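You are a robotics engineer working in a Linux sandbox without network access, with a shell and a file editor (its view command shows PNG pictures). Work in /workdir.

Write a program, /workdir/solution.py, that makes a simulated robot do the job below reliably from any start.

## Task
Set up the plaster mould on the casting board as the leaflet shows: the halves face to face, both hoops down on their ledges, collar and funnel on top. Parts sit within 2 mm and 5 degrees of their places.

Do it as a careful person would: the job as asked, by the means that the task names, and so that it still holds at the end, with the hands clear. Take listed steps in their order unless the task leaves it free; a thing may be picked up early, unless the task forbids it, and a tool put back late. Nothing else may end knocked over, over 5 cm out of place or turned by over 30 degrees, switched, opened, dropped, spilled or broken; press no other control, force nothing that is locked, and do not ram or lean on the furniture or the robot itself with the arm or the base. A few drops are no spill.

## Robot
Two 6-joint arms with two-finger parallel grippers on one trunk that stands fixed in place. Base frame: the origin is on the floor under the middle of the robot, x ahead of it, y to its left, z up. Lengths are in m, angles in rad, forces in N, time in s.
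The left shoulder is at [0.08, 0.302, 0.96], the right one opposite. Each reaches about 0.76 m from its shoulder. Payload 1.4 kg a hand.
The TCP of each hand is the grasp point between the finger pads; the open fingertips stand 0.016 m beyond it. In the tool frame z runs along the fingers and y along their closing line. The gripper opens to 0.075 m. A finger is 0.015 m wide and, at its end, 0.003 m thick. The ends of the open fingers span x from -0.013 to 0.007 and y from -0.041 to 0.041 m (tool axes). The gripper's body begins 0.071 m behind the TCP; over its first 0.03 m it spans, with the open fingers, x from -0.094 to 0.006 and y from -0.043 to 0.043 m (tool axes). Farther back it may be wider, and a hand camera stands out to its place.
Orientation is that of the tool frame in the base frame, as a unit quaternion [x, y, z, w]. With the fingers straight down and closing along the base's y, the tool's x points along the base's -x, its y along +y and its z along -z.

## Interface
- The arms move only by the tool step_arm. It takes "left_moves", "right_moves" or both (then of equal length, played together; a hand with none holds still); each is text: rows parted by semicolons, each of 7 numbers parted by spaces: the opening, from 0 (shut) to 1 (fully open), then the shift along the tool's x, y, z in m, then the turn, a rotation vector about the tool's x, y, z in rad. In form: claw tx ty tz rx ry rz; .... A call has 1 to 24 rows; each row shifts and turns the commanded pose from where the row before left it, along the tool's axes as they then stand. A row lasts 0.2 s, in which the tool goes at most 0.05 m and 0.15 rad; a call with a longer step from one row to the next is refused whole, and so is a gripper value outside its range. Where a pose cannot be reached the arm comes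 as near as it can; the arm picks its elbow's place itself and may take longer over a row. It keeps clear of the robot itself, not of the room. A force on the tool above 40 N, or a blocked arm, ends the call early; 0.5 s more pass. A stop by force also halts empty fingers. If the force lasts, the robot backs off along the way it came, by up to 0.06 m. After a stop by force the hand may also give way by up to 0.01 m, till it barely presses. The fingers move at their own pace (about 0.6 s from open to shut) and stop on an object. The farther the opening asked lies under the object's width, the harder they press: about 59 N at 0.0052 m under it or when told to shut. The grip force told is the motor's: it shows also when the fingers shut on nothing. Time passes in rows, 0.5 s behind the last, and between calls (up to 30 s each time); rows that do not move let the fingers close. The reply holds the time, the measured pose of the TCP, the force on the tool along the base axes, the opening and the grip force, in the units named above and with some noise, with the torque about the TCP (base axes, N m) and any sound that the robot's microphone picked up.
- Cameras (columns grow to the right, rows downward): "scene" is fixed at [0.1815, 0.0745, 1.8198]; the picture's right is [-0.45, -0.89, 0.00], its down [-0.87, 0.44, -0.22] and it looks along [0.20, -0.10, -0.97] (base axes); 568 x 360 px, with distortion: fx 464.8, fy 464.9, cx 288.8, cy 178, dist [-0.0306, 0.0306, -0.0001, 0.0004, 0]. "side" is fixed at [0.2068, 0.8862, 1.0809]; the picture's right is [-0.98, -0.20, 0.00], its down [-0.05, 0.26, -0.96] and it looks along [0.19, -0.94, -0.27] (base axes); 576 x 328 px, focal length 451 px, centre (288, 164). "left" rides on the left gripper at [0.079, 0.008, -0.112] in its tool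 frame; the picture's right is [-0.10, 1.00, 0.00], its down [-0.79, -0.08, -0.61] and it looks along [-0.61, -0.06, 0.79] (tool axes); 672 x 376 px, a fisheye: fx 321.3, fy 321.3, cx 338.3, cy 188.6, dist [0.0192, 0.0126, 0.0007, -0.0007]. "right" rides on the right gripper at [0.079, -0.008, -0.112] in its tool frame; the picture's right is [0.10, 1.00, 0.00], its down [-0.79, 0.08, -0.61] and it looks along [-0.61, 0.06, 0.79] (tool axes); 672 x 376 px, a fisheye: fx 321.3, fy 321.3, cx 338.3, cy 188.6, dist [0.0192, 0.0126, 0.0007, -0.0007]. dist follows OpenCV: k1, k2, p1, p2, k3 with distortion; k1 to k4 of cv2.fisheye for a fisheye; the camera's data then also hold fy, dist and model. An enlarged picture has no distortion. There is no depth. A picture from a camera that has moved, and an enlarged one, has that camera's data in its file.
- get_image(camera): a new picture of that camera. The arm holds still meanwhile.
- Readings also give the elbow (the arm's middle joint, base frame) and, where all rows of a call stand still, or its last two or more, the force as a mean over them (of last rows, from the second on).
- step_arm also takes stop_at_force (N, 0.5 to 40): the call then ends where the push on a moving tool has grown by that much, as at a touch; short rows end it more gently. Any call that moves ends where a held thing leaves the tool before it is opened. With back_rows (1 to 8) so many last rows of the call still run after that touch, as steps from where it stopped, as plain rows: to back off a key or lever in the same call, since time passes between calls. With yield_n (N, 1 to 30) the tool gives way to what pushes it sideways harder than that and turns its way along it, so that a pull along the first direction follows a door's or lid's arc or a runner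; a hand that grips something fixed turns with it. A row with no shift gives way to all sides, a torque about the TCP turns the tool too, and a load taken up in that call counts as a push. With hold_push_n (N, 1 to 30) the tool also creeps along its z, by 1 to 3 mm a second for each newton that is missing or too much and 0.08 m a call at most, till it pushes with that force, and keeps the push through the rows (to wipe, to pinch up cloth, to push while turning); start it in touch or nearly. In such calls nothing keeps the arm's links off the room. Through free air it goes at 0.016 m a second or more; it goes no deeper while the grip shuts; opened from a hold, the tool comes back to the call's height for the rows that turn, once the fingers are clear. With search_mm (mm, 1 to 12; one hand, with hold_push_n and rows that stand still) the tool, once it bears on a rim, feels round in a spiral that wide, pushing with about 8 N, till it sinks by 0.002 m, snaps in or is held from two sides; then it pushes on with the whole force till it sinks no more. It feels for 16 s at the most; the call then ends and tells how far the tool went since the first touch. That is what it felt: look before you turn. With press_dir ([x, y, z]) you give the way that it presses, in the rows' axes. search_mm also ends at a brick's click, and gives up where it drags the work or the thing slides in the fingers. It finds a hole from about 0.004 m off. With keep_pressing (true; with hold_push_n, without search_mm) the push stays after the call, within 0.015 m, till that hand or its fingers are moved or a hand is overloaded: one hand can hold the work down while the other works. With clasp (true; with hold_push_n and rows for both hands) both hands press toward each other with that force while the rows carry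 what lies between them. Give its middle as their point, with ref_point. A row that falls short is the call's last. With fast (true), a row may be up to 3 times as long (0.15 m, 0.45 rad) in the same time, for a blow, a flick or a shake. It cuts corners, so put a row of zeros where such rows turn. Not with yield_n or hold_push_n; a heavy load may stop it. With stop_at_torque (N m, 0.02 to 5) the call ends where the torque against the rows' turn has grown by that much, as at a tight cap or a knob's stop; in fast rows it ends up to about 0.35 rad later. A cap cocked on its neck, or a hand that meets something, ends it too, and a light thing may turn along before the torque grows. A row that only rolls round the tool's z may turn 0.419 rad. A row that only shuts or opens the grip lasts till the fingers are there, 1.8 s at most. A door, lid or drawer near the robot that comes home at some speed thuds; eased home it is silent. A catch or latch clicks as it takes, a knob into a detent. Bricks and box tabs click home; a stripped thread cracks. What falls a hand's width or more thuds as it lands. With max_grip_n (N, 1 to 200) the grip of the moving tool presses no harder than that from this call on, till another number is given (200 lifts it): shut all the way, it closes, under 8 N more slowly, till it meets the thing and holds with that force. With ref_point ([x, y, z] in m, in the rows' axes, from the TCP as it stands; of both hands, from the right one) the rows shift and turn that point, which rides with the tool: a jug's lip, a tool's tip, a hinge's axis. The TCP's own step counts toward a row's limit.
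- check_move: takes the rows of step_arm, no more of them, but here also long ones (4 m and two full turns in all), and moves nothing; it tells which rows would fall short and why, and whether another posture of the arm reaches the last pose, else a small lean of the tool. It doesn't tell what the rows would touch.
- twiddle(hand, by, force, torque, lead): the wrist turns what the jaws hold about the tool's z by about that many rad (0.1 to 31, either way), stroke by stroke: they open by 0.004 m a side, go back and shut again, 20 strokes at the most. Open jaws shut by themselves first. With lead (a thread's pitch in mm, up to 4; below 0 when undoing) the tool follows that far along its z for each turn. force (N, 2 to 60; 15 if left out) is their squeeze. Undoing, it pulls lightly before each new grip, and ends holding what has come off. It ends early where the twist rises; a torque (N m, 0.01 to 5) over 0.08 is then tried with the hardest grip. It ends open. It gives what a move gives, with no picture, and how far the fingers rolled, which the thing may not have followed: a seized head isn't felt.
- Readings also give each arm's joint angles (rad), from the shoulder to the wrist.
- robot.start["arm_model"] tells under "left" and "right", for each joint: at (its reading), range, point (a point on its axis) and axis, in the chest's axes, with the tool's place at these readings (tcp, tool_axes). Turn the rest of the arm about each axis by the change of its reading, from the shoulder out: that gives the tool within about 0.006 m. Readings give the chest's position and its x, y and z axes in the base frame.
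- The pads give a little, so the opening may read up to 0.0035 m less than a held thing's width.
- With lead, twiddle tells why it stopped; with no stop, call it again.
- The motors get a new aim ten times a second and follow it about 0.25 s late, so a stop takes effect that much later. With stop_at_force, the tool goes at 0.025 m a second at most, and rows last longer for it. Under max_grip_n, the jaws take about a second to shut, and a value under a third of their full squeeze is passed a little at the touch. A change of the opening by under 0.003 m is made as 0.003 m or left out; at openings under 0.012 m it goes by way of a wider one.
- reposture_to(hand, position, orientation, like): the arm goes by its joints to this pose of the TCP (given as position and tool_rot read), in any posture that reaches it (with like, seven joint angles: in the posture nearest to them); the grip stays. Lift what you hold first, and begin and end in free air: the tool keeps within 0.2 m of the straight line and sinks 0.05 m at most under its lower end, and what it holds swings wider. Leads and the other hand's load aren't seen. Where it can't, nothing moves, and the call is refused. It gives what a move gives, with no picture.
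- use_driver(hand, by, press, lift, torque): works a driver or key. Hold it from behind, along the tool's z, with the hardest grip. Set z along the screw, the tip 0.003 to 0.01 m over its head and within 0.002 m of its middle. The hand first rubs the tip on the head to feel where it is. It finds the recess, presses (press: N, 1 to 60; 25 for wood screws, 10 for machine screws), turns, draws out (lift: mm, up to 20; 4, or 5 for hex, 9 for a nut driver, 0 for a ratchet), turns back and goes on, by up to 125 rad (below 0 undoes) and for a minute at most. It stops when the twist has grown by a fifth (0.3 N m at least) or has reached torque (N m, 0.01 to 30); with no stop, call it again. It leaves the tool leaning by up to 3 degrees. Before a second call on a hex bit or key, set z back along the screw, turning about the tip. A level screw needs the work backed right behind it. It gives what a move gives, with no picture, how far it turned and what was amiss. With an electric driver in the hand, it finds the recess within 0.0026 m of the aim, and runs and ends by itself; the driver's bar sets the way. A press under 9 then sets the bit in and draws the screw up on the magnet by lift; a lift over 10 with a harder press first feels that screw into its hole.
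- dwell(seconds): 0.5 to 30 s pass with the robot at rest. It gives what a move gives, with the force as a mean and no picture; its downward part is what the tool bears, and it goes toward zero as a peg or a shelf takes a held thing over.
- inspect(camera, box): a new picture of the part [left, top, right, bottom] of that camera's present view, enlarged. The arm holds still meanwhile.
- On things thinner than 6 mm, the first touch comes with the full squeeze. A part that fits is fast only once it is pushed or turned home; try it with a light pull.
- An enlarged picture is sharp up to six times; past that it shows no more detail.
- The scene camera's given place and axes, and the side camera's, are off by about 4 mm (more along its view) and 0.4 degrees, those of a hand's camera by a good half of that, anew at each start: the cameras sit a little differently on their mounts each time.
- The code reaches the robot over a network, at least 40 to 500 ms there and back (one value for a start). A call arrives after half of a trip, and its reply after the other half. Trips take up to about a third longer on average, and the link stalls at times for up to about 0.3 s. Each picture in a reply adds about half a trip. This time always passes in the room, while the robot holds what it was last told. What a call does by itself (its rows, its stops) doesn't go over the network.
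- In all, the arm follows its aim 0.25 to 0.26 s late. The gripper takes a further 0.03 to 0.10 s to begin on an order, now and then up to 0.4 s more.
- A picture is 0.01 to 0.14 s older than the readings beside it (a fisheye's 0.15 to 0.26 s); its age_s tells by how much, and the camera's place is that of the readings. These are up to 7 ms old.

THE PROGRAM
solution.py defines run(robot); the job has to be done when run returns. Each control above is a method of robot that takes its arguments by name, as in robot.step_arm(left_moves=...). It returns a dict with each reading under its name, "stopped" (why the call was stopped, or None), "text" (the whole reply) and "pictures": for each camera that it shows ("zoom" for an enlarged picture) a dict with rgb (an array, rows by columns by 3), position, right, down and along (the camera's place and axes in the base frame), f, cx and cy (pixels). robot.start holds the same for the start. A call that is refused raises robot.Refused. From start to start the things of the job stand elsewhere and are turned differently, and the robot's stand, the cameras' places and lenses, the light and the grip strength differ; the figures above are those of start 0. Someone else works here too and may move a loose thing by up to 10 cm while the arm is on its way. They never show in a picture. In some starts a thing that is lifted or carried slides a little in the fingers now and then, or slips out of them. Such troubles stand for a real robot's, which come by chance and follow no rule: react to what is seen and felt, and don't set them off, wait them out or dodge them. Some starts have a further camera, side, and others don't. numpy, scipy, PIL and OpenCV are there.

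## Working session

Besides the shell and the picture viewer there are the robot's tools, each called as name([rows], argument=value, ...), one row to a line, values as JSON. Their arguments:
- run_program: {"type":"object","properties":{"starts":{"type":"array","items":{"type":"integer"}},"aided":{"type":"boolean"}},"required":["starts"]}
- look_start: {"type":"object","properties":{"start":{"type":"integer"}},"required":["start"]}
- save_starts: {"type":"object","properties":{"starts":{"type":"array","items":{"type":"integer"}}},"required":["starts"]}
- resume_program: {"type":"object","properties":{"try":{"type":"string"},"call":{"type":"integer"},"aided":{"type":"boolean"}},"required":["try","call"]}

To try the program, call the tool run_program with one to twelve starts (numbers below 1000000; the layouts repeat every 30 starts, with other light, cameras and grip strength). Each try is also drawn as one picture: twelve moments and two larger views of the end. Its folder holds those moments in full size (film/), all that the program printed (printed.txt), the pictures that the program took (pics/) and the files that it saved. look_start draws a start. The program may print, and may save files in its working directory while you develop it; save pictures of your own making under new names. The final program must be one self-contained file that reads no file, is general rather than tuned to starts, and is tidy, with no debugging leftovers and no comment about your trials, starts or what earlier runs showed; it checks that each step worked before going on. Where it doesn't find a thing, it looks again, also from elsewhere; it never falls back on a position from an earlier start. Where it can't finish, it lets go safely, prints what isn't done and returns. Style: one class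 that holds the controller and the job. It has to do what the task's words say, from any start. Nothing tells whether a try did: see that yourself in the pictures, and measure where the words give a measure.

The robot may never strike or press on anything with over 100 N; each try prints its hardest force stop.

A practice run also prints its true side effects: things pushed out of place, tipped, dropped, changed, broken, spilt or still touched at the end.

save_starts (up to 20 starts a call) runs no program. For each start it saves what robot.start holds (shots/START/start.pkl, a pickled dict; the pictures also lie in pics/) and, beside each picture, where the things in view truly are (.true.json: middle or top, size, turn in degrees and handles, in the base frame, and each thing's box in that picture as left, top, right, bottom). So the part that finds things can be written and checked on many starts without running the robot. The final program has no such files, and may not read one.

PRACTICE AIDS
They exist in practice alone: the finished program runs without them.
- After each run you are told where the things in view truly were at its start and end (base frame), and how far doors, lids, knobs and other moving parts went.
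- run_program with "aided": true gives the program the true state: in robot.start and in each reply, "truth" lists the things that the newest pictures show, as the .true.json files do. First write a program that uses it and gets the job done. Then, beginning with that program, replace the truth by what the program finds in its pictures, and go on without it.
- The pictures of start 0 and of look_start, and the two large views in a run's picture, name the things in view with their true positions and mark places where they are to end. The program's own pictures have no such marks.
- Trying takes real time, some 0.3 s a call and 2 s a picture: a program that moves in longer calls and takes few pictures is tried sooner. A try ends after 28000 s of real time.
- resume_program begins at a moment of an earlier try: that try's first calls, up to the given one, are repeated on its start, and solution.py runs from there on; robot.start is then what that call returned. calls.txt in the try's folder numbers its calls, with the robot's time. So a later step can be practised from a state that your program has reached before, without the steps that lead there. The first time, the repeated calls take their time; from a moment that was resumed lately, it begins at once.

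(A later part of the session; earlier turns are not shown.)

run_program(starts=[62,66,54,55,56,57,58,59,60,61,63,64])

```text
start 62: the program ran to its end; ended at 501 s after 381 calls; force stops 0; side effects: none; picture: runs/023_start62/film.png
truly, at the start (base frame, m): casting board middle [0.487, 0.174, 0.763], turned -89.0 degrees; plaster mould foot middle [0.356, 0.103, 0.763], turned -129.0 degrees; plaster mould half middle [0.546, 0.025, 0.793], turned -33.0 degrees; plaster mould half middle [0.516, -0.09, 0.793], turned -62.0 degrees; blue mould hoop middle [0.531, 0.403, 0.757], turned 11.0 degrees; red mould hoop middle [0.605, 0.184, 0.757], turned -92.0 degrees; plaster mould collar middle [0.389, -0.118, 0.76], turned -74.0 degrees; yellow funnel middle [0.363, -0.016, 0.781], turned -96.0 degrees; funnel holder middle [0.363, -0.016, 0.76], turned -96.0 degrees
truly, at the end (base frame, m): casting board middle [0.487, 0.174, 0.763], turned -89.0 degrees; plaster mould foot middle [0.487, 0.174, 0.783], turned 91.0 degrees; plaster mould half middle [0.487, 0.15, 0.833], turned -89.0 degrees; plaster mould half middle [0.486, 0.197, 0.833], turned 91.0 degrees; blue mould hoop middle [0.487, 0.174, 0.815], turned -89.0 degrees; red mould hoop middle [0.487, 0.174, 0.849], turned 91.0 degrees; plaster mould collar middle [0.486, 0.174, 0.88], turned -89.0 degrees; yellow funnel middle [0.486, 0.174, 0.9], turned -67.0 degrees
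Trouble: the funnel caught on its way down.
The mould is set up.

start 66: the program ran to its end; ended at 477 s after 336 calls; force stops 0; side effects: none; picture: runs/023_start66/film.png
truly, at the start (base frame, m): casting board middle [0.486, 0.052, 0.763], turned -89.0 degrees; plaster mould foot middle [0.641, 0.11, 0.763], turned -93.0 degrees; plaster mould half middle [0.349, 0.044, 0.793], turned -101.0 degrees; plaster mould half middle [0.588, -0.075, 0.793], turned 99.0 degrees; blue mould hoop middle [0.377, 0.201, 0.757], turned -89.0 degrees; red mould hoop middle [0.564, 0.345, 0.757], turned 5.0 degrees; plaster mould collar middle [0.489, -0.155, 0.76], turned 104.0 degrees; yellow funnel middle [0.355, -0.06, 0.781], turned -71.0 degrees; funnel holder middle [0.355, -0.06, 0.76], turned -71.0 degrees
truly, at the end (base frame, m): casting board middle [0.486, 0.052, 0.763], turned -89.0 degrees; plaster mould foot middle [0.485, 0.053, 0.783], turned -89.0 degrees; plaster mould half middle [0.486, 0.029, 0.833], turned -90.0 degrees; plaster mould half middle [0.485, 0.076, 0.833], turned 90.0 degrees; blue mould hoop middle [0.485, 0.053, 0.815], turned -90.0 degrees; red mould hoop middle [0.485, 0.053, 0.849], turned -90.0 degrees; plaster mould collar middle [0.485, 0.053, 0.88], turned 90.0 degrees; yellow funnel middle [0.485, 0.053, 0.9], turned -49.0 degrees
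The mould is set up.

start 54: the program ran to its end; ended at 496 s after 351 calls; force stops 0; side effects: none; picture: runs/023_start54/film.png
truly, at the start (base frame, m): casting board middle [0.474, -0.043, 0.763], turned -163.0 degrees; plaster mould foot middle [0.395, 0.112, 0.763], turned -117.0 degrees; plaster mould half middle [0.313, -0.049, 0.793], turned -140.0 degrees; plaster mould half middle [0.504, -0.269, 0.793], turned 77.0 degrees; blue mould hoop middle [0.298, 0.157, 0.757], turned -90.0 degrees; red mould hoop middle [0.43, 0.27, 0.757], turned 117.0 degrees; plaster mould collar middle [0.417, -0.275, 0.76], turned 105.0 degrees; yellow funnel middle [0.308, -0.198, 0.781], turned -112.0 degrees; funnel holder middle [0.308, -0.198, 0.76], turned -112.0 degrees
truly, at the end (base frame, m): casting board middle [0.474, -0.043, 0.763], turned -163.0 degrees; plaster mould foot middle [0.475, -0.043, 0.783], turned -163.0 degrees; plaster mould half middle [0.451, -0.05, 0.833], turned -163.0 degrees; plaster mould half middle [0.497, -0.036, 0.833], turned 17.0 degrees; blue mould hoop middle [0.474, -0.043, 0.815], turned -163.0 degrees; red mould hoop middle [0.474, -0.043, 0.849], turned -163.0 degrees; plaster mould collar middle [0.474, -0.043, 0.88], turned -163.0 degrees; yellow funnel middle [0.473, -0.043, 0.9], turned 174.0 degrees
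Trouble: the half caught on its way down.
The mould is set up.

start 55: the program ran to its end; ended at 602 s after 354 calls; force stops 0; side effects: none; picture: runs/023_start55/film.png
truly, at the start (base frame, m): casting board middle [0.36, -0.059, 0.763], turned -138.0 degrees; plaster mould foot middle [0.544, 0.127, 0.763], turned 54.0 degrees; plaster mould half middle [0.558, -0.236, 0.793], turned -178.0 degrees; plaster mould half middle [0.455, -0.207, 0.793], turned 118.0 degrees; blue mould hoop middle [0.346, 0.134, 0.757], turned -113.0 degrees; red mould hoop middle [0.525, -0.029, 0.757], turned 12.0 degrees; plaster mould collar middle [0.317, -0.319, 0.76], turned -39.0 degrees; yellow funnel middle [0.365, -0.222, 0.781], turned -77.0 degrees; funnel holder middle [0.365, -0.222, 0.76], turned -77.0 degrees
truly, at the end (base frame, m): casting board middle [0.36, -0.059, 0.763], turned -138.0 degrees; plaster mould foot middle [0.36, -0.059, 0.783], turned -138.0 degrees; plaster mould half middle [0.342, -0.075, 0.833], turned -138.0 degrees; plaster mould half middle [0.378, -0.043, 0.833], turned 42.0 degrees; blue mould hoop middle [0.36, -0.059, 0.815], turned -138.0 degrees; red mould hoop middle [0.36, -0.059, 0.849], turned 42.0 degrees; plaster mould collar middle [0.36, -0.059, 0.88], turned 42.0 degrees; yellow funnel middle [0.359, -0.059, 0.9], turned -122.0 degrees; funnel holder middle [0.364, -0.222, 0.76], turned -77.0 degrees
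Trouble: the right arm stopped short: stopped in row 8 (right hand): the held thing left the tool; the commanded pose is now the measured one.
The mould is set up.

start 56: the program did not end by itself; ended at 0 s after 0 calls; force stops 0; side effects: none; picture: runs/023_start56/film.png
truly, at the start (base frame, m): casting board middle [0.534, 0.084, 0.763], turned 6.0 degrees; plaster mould foot middle [0.365, 0.23, 0.763], turned 23.0 degrees; plaster mould half middle [0.564, -0.076, 0.793], turned 99.0 degrees; plaster mould half middle [0.353, 0.043, 0.793], turned 69.0 degrees; blue mould hoop middle [0.566, 0.243, 0.757], turned -99.0 degrees; red mould hoop middle [0.587, 0.361, 0.757], turned 98.0 degrees; plaster mould collar middle [0.43, -0.177, 0.76], turned 179.0 degrees; yellow funnel middle [0.352, -0.05, 0.781], turned -77.0 degrees; funnel holder middle [0.352, -0.05, 0.76], turned -77.0 degrees
truly, at the end (base frame, m): casting board middle [0.534, 0.084, 0.763], turned 6.0 degrees; plaster mould foot middle [0.365, 0.23, 0.763], turned 23.0 degrees; plaster mould half middle [0.564, -0.076, 0.793], turned 99.0 degrees; plaster mould half middle [0.353, 0.043, 0.793], turned 69.0 degrees; blue mould hoop middle [0.566, 0.243, 0.757], turned -99.0 degrees; red mould hoop middle [0.587, 0.361, 0.757], turned 98.0 degrees; plaster mould collar middle [0.43, -0.177, 0.76], turned 179.0 degrees; yellow funnel middle [0.352, -0.05, 0.781], turned -77.0 degrees; funnel holder middle [0.352, -0.05, 0.76], turned -77.0 degrees

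start 57: the program did not end by itself; ended at 0 s after 0 calls; force stops 0; side effects: none; picture: runs/023_start57/film.png
truly, at the start (base frame, m): casting board middle [0.434, -0.004, 0.763], turned 5.0 degrees; plaster mould foot middle [0.322, 0.275, 0.763], turned -13.0 degrees; plaster mould half middle [0.4, -0.231, 0.793], turned -60.0 degrees; plaster mould half middle [0.577, -0.277, 0.793], turned 3.0 degrees; blue mould hoop middle [0.273, 0.154, 0.757], turned -83.0 degrees; red mould hoop middle [0.461, 0.178, 0.757], turned 71.0 degrees; plaster mould collar middle [0.266, 0.02, 0.76], turned 57.0 degrees; yellow funnel middle [0.252, -0.183, 0.781], turned -89.0 degrees; funnel holder middle [0.252, -0.183, 0.76], turned -89.0 degrees; plaster mould leaflet middle [0.694, 0.027, 0.883], turned -83.0 degrees
truly, at the end (base frame, m): casting board middle [0.434, -0.004, 0.763], turned 5.0 degrees; plaster mould foot middle [0.322, 0.275, 0.763], turned -13.0 degrees; plaster mould half middle [0.4, -0.231, 0.793], turned -60.0 degrees; plaster mould half middle [0.577, -0.277, 0.793], turned 3.0 degrees; blue mould hoop middle [0.273, 0.154, 0.757], turned -83.0 degrees; red mould hoop middle [0.461, 0.178, 0.757], turned 71.0 degrees; plaster mould collar middle [0.266, 0.02, 0.76], turned 57.0 degrees; yellow funnel middle [0.252, -0.183, 0.781], turned -89.0 degrees; funnel holder middle [0.252, -0.183, 0.76], turned -89.0 degrees; plaster mould leaflet middle [0.694, 0.027, 0.883], turned -83.0 degrees

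start 58: the program did not end by itself; ended at 0 s after 0 calls; force stops 0; side effects: none; picture: runs/023_start58/film.png
truly, at the start (base frame, m): casting board middle [0.521, -0.079, 0.763], turned -86.0 degrees; plaster mould foot middle [0.418, 0.087, 0.763], turned 97.0 degrees; plaster mould half middle [0.422, -0.323, 0.793], turned 53.0 degrees; plaster mould half middle [0.626, -0.24, 0.793], turned -3.0 degrees; blue mould hoop middle [0.548, 0.186, 0.757], turned 19.0 degrees; red mould hoop middle [0.592, 0.089, 0.757], turned -165.0 degrees; plaster mould collar middle [0.539, -0.269, 0.76], turned -88.0 degrees; yellow funnel middle [0.404, -0.192, 0.781], turned -82.0 degrees; funnel holder middle [0.404, -0.192, 0.76], turned -82.0 degrees
truly, at the end (base frame, m): casting board middle [0.521, -0.079, 0.763], turned -86.0 degrees; plaster mould foot middle [0.418, 0.087, 0.763], turned 97.0 degrees; plaster mould half middle [0.422, -0.323, 0.793], turned 53.0 degrees; plaster mould half middle [0.626, -0.24, 0.793], turned -3.0 degrees; blue mould hoop middle [0.548, 0.186, 0.757], turned 19.0 degrees; red mould hoop middle [0.592, 0.089, 0.757], turned -165.0 degrees; plaster mould collar middle [0.539, -0.269, 0.76], turned -88.0 degrees; yellow funnel middle [0.404, -0.192, 0.781], turned -82.0 degrees; funnel holder middle [0.404, -0.192, 0.76], turned -82.0 degrees

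start 59: the program ran to its end; ended at 513 s after 331 calls; force stops 0; side effects: none; picture: runs/023_start59/film.png
truly, at the start (base frame, m): casting board middle [0.389, 0.044, 0.763], turned -124.0 degrees; plaster mould foot middle [0.439, 0.336, 0.763], turned 113.0 degrees; plaster mould half middle [0.516, -0.11, 0.793], turned -91.0 degrees; plaster mould half middle [0.491, -0.208, 0.793], turned 97.0 degrees; blue mould hoop middle [0.466, 0.216, 0.757], turned -91.0 degrees; red mould hoop middle [0.552, 0.096, 0.757], turned -93.0 degrees; plaster mould collar middle [0.387, -0.207, 0.76], turned 145.0 degrees; yellow funnel middle [0.41, -0.11, 0.781], turned -106.0 degrees; funnel holder middle [0.41, -0.11, 0.76], turned -106.0 degrees
truly, at the end (base frame, m): casting board middle [0.389, 0.044, 0.763], turned -124.0 degrees; plaster mould foot middle [0.389, 0.044, 0.783], turned 57.0 degrees; plaster mould half middle [0.402, 0.064, 0.833], turned 56.0 degrees; plaster mould half middle [0.376, 0.024, 0.833], turned -123.0 degrees; blue mould hoop middle [0.389, 0.044, 0.815], turned -124.0 degrees; red mould hoop middle [0.389, 0.044, 0.849], turned -123.0 degrees; plaster mould collar middle [0.388, 0.044, 0.88], turned -123.0 degrees; yellow funnel middle [0.388, 0.044, 0.9], turned -111.0 degrees
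Trouble: the half isn't where it was.
The mould is set up.

start 60: the program ran to its end; ended at 559 s after 397 calls; force stops 0; side effects: none; picture: runs/023_start60/film.png
truly, at the start (base frame, m): casting board middle [0.44, 0.13, 0.763], turned -90.0 degrees; plaster mould foot middle [0.302, 0.095, 0.763], turned -19.0 degrees; plaster mould half middle [0.555, 0.213, 0.793], turned 57.0 degrees; plaster mould half middle [0.556, -0.019, 0.793], turned -53.0 degrees; blue mould hoop middle [0.308, 0.292, 0.757], turned -67.0 degrees; red mould hoop middle [0.565, 0.351, 0.757], turned -82.0 degrees; plaster mould collar middle [0.427, -0.03, 0.76], turned 154.0 degrees; yellow funnel middle [0.299, -0.016, 0.781], turned -105.0 degrees; funnel holder middle [0.299, -0.016, 0.76], turned -105.0 degrees; brass thumb nut middle [0.57, 0.667, 0.757], turned 90.0 degrees
truly, at the end (base frame, m): casting board middle [0.44, 0.13, 0.763], turned -90.0 degrees; plaster mould foot middle [0.439, 0.13, 0.783], turned -90.0 degrees; plaster mould half middle [0.439, 0.106, 0.833], turned -90.0 degrees; plaster mould half middle [0.44, 0.154, 0.833], turned 90.0 degrees; blue mould hoop middle [0.439, 0.13, 0.815], turned -91.0 degrees; red mould hoop middle [0.44, 0.13, 0.849], turned -90.0 degrees; plaster mould collar middle [0.44, 0.13, 0.88], turned 90.0 degrees; yellow funnel middle [0.44, 0.13, 0.9], turned -75.0 degrees
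Trouble: the half isn't where it was.
Trouble: the blue caught on its way down.
Trouble: the blue caught on its way down.
Trouble: the red caught on its way down.
Trouble: the left arm stopped short: stopped in row 8 (left hand): the held thing left the tool; the commanded pose is now the measured one.
The mould is set up.

start 61: the program ran to its end; ended at 592 s after 403 calls; force stops 0; side effects: none; picture: runs/023_start61/film.png
truly, at the start (base frame, m): casting board middle [0.475, 0.056, 0.763], turned -44.0 degrees; plaster mould foot middle [0.217, 0.155, 0.763], turned 121.0 degrees; plaster mould half middle [0.34, 0.026, 0.793], turned 122.0 degrees; plaster mould half middle [0.631, 0.071, 0.793], turned -151.0 degrees; blue mould hoop middle [0.354, 0.161, 0.757], turned -37.0 degrees; red mould hoop middle [0.45, 0.232, 0.757], turned 27.0 degrees; plaster mould collar middle [0.576, -0.155, 0.76], turned 70.0 degrees; yellow funnel middle [0.456, -0.08, 0.781], turned -37.0 degrees; funnel holder middle [0.456, -0.08, 0.76], turned -37.0 degrees; plaster mould leaflet middle [0.668, 0.285, 0.883], turned -42.0 degrees
truly, at the end (base frame, m): casting board middle [0.475, 0.056, 0.763], turned -44.0 degrees; plaster mould foot middle [0.475, 0.056, 0.783], turned 135.0 degrees; plaster mould half middle [0.458, 0.073, 0.833], turned 135.0 degrees; plaster mould half middle [0.492, 0.039, 0.833], turned -45.0 degrees; blue mould hoop middle [0.475, 0.057, 0.815], turned -45.0 degrees; red mould hoop middle [0.475, 0.057, 0.849], turned -45.0 degrees; plaster mould collar middle [0.474, 0.056, 0.88], turned 135.0 degrees; yellow funnel middle [0.474, 0.056, 0.9], turned -17.0 degrees; brass thumb nut middle [0.179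, 0.556, 0.757], turned 135.0 degrees; brass thumb nut middle [0.221, 0.599, 0.757], turned 135.0 degrees; short frame rail middle [0.111, 0.667, 0.757], turned -135.0 degrees; short frame rail middle [0.066, 0.712, 0.757], turned 45.0 degrees; unfired bud vase middle [0.488, 0.686, 0.788], turned -45.0 degrees; long frame rail middle [0.151, 0.815, 0.757], turned 135.0 degrees
Trouble: the half isn't where it was.
The mould is set up.

start 63: the program ran to its end; ended at 692 s after 464 calls; force stops 0; side effects: none; picture: runs/023_start63/film.png
truly, at the start (base frame, m): casting board middle [0.482, -0.064, 0.763], turned 15.0 degrees; plaster mould foot middle [0.351, 0.171, 0.763], turned 41.0 degrees; plaster mould half middle [0.547, -0.2, 0.793], turned 84.0 degrees; plaster mould half middle [0.626, -0.26, 0.793], turned 19.0 degrees; blue mould hoop middle [0.484, 0.134, 0.757], turned -67.0 degrees; red mould hoop middle [0.605, 0.105, 0.757], turned -157.0 degrees; plaster mould collar middle [0.454, -0.209, 0.76], turned -122.0 degrees; yellow funnel middle [0.349, -0.228, 0.781], turned -99.0 degrees; funnel holder middle [0.349, -0.228, 0.76], turned -99.0 degrees
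truly, at the end (base frame, m): casting board middle [0.482, -0.064, 0.763], turned 15.0 degrees; plaster mould foot middle [0.482, -0.065, 0.783], turned 15.0 degrees; plaster mould half middle [0.505, -0.058, 0.833], turned 15.0 degrees; plaster mould half middle [0.459, -0.07, 0.833], turned -165.0 degrees; blue mould hoop middle [0.482, -0.064, 0.815], turned 15.0 degrees; red mould hoop middle [0.605, 0.105, 0.757], turned -157.0 degrees; plaster mould collar middle [0.511, -0.182, 0.76], turned -121.0 degrees; yellow funnel middle [0.349, -0.228, 0.781], turned -99.0 degrees; funnel holder middle [0.349, -0.228, 0.76], turned -99.0 degrees
Trouble: the collar isn't where it was.
Trouble: the blue doesn't show on the mould.
Trouble: the blue can't be found.
Trouble: the blue can't be found.
Trouble: the blue can't be found.
Trouble: the blue can't be found.
Trouble: the blue can't be found.
Trouble: the blue can't be found.
Trouble: the blue can't be found.
Not set up: blue, red, collar, funnel.

start 64: the program ran to its end; ended at 432 s after 316 calls; force stops 0; side effects: none; picture: runs/023_start64/film.png
truly, at the start (base frame, m): casting board middle [0.548, 0.007, 0.763], turned -167.0 degrees; plaster mould foot middle [0.362, 0.182, 0.763], turned -138.0 degrees; plaster mould half middle [0.456, -0.137, 0.793], turned 171.0 degrees; plaster mould half middle [0.588, -0.163, 0.793], turned -37.0 degrees; blue mould hoop middle [0.526, 0.161, 0.757], turned -91.0 degrees; red mould hoop middle [0.587, 0.357, 0.757], turned -169.0 degrees; plaster mould collar middle [0.35, 0.077, 0.76], turned 7.0 degrees; yellow funnel middle [0.398, -0.012, 0.781], turned -104.0 degrees; funnel holder middle [0.398, -0.012, 0.76], turned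 -104.0 degrees
truly, at the end (base frame, m): casting board middle [0.548, 0.007, 0.763], turned -167.0 degrees; plaster mould foot middle [0.549, 0.007, 0.783], turned -167.0 degrees; plaster mould half middle [0.525, 0.001, 0.833], turned -167.0 degrees; plaster mould half middle [0.572, 0.012, 0.833], turned 13.0 degrees; blue mould hoop middle [0.548, 0.006, 0.815], turned 13.0 degrees; red mould hoop middle [0.548, 0.007, 0.849], turned -167.0 degrees; plaster mould collar middle [0.548, 0.007, 0.88], turned 13.0 degrees; yellow funnel middle [0.547, 0.007, 0.9], turned -131.0 degrees
The mould is set up.
```

```bash
cd /workdir && ls && wc -l src/*.py && ls runs | tail -30 && ls -la runs/023_start56 runs/023_start57 runs/023_start58; cat runs/023_start56/printed.txt | head -30
```

```text
armdata.pkl
build.py
cal_arm.py
cal_arm2.py
cal_arm3.py
cal_ba.py
cal_fing.py
cal_fing2.py
cal_geo.py
dev.py
ed.py
exp
explib.py
kin.py
layouts.pkl
lg.sh
log.txt
mont.py
pics
replay.py
runs
shots
solution.py
src
start0
t_ext.py
t_ext2.py
t_ext3.py
t_fix.py
t_lag.py
t_lags.py
t_plan.py
t_reg.py
t_show.py
t_survey.py
tmp.png
    76 src/a_base.py
    13 src/b_paints.py
   116 src/c2_search.py
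   304 src/c_vision.py
    59 src/d_shapes.py
   155 src/e_arm.py
   118 src/f_kit.py
   258 src/g_motion.py
   252 src/h_sight.py
   153 src/i_plan.py
   209 src/j_job.py
   165 src/z_debug.py
  1878 total
016_start52
016_start53
017_start0
018_start0
019_start46
019_start48
019_start49
019_start50
019_start51
019_start52
020_start46
021_start48
021_start49
021_start50
021_start51
021_start52
021_start76
022_start36
023_start54
023_start55
023_start56
023_start57
023_start58
023_start59
023_start60
023_start61
023_start62
023_start63
023_start64
023_start66
runs/023_start56:
total 1012
drwxr-xr-x  4 agent agent   4096 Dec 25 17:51 .
drwxr-xr-x 69 agent agent   4096 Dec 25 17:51 ..
drwxr-xr-x  2 agent agent   4096 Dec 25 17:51 film
-rw-r--r--  1 agent agent 913973 Jan  1  1970 film.png
drwxr-xr-x  2 agent agent   4096 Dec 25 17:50 pics
-rw-r--r--  1 agent agent      0 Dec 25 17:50 printed.txt
-rw-r--r--  1 agent agent 100106 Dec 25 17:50 solution.py

runs/023_start57:
total 1020
drwxr-xr-x  4 agent agent   4096 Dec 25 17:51 .
drwxr-xr-x 69 agent agent   4096 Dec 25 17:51 ..
drwxr-xr-x  2 agent agent   4096 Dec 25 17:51 film
-rw-r--r--  1 agent agent 923541 Jan  1  1970 film.png
drwxr-xr-x  2 agent agent   4096 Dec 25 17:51 pics
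-rw-r--r--  1 agent agent      0 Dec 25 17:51 printed.txt
-rw-r--r--  1 agent agent 100106 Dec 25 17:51 solution.py

runs/023_start58:
total 1044
drwxr-xr-x  4 agent agent   4096 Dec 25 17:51 .
drwxr-xr-x 69 agent agent   4096 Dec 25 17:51 ..
drwxr-xr-x  2 agent agent   4096 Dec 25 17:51 film
-rw-r--r--  1 agent agent 947977 Jan  1  1970 film.png
drwxr-xr-x  2 agent agent   4096 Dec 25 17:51 pics
-rw-r--r--  1 agent agent      0 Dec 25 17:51 printed.txt
-rw-r--r--  1 agent agent 100106 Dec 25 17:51 solution.py
```

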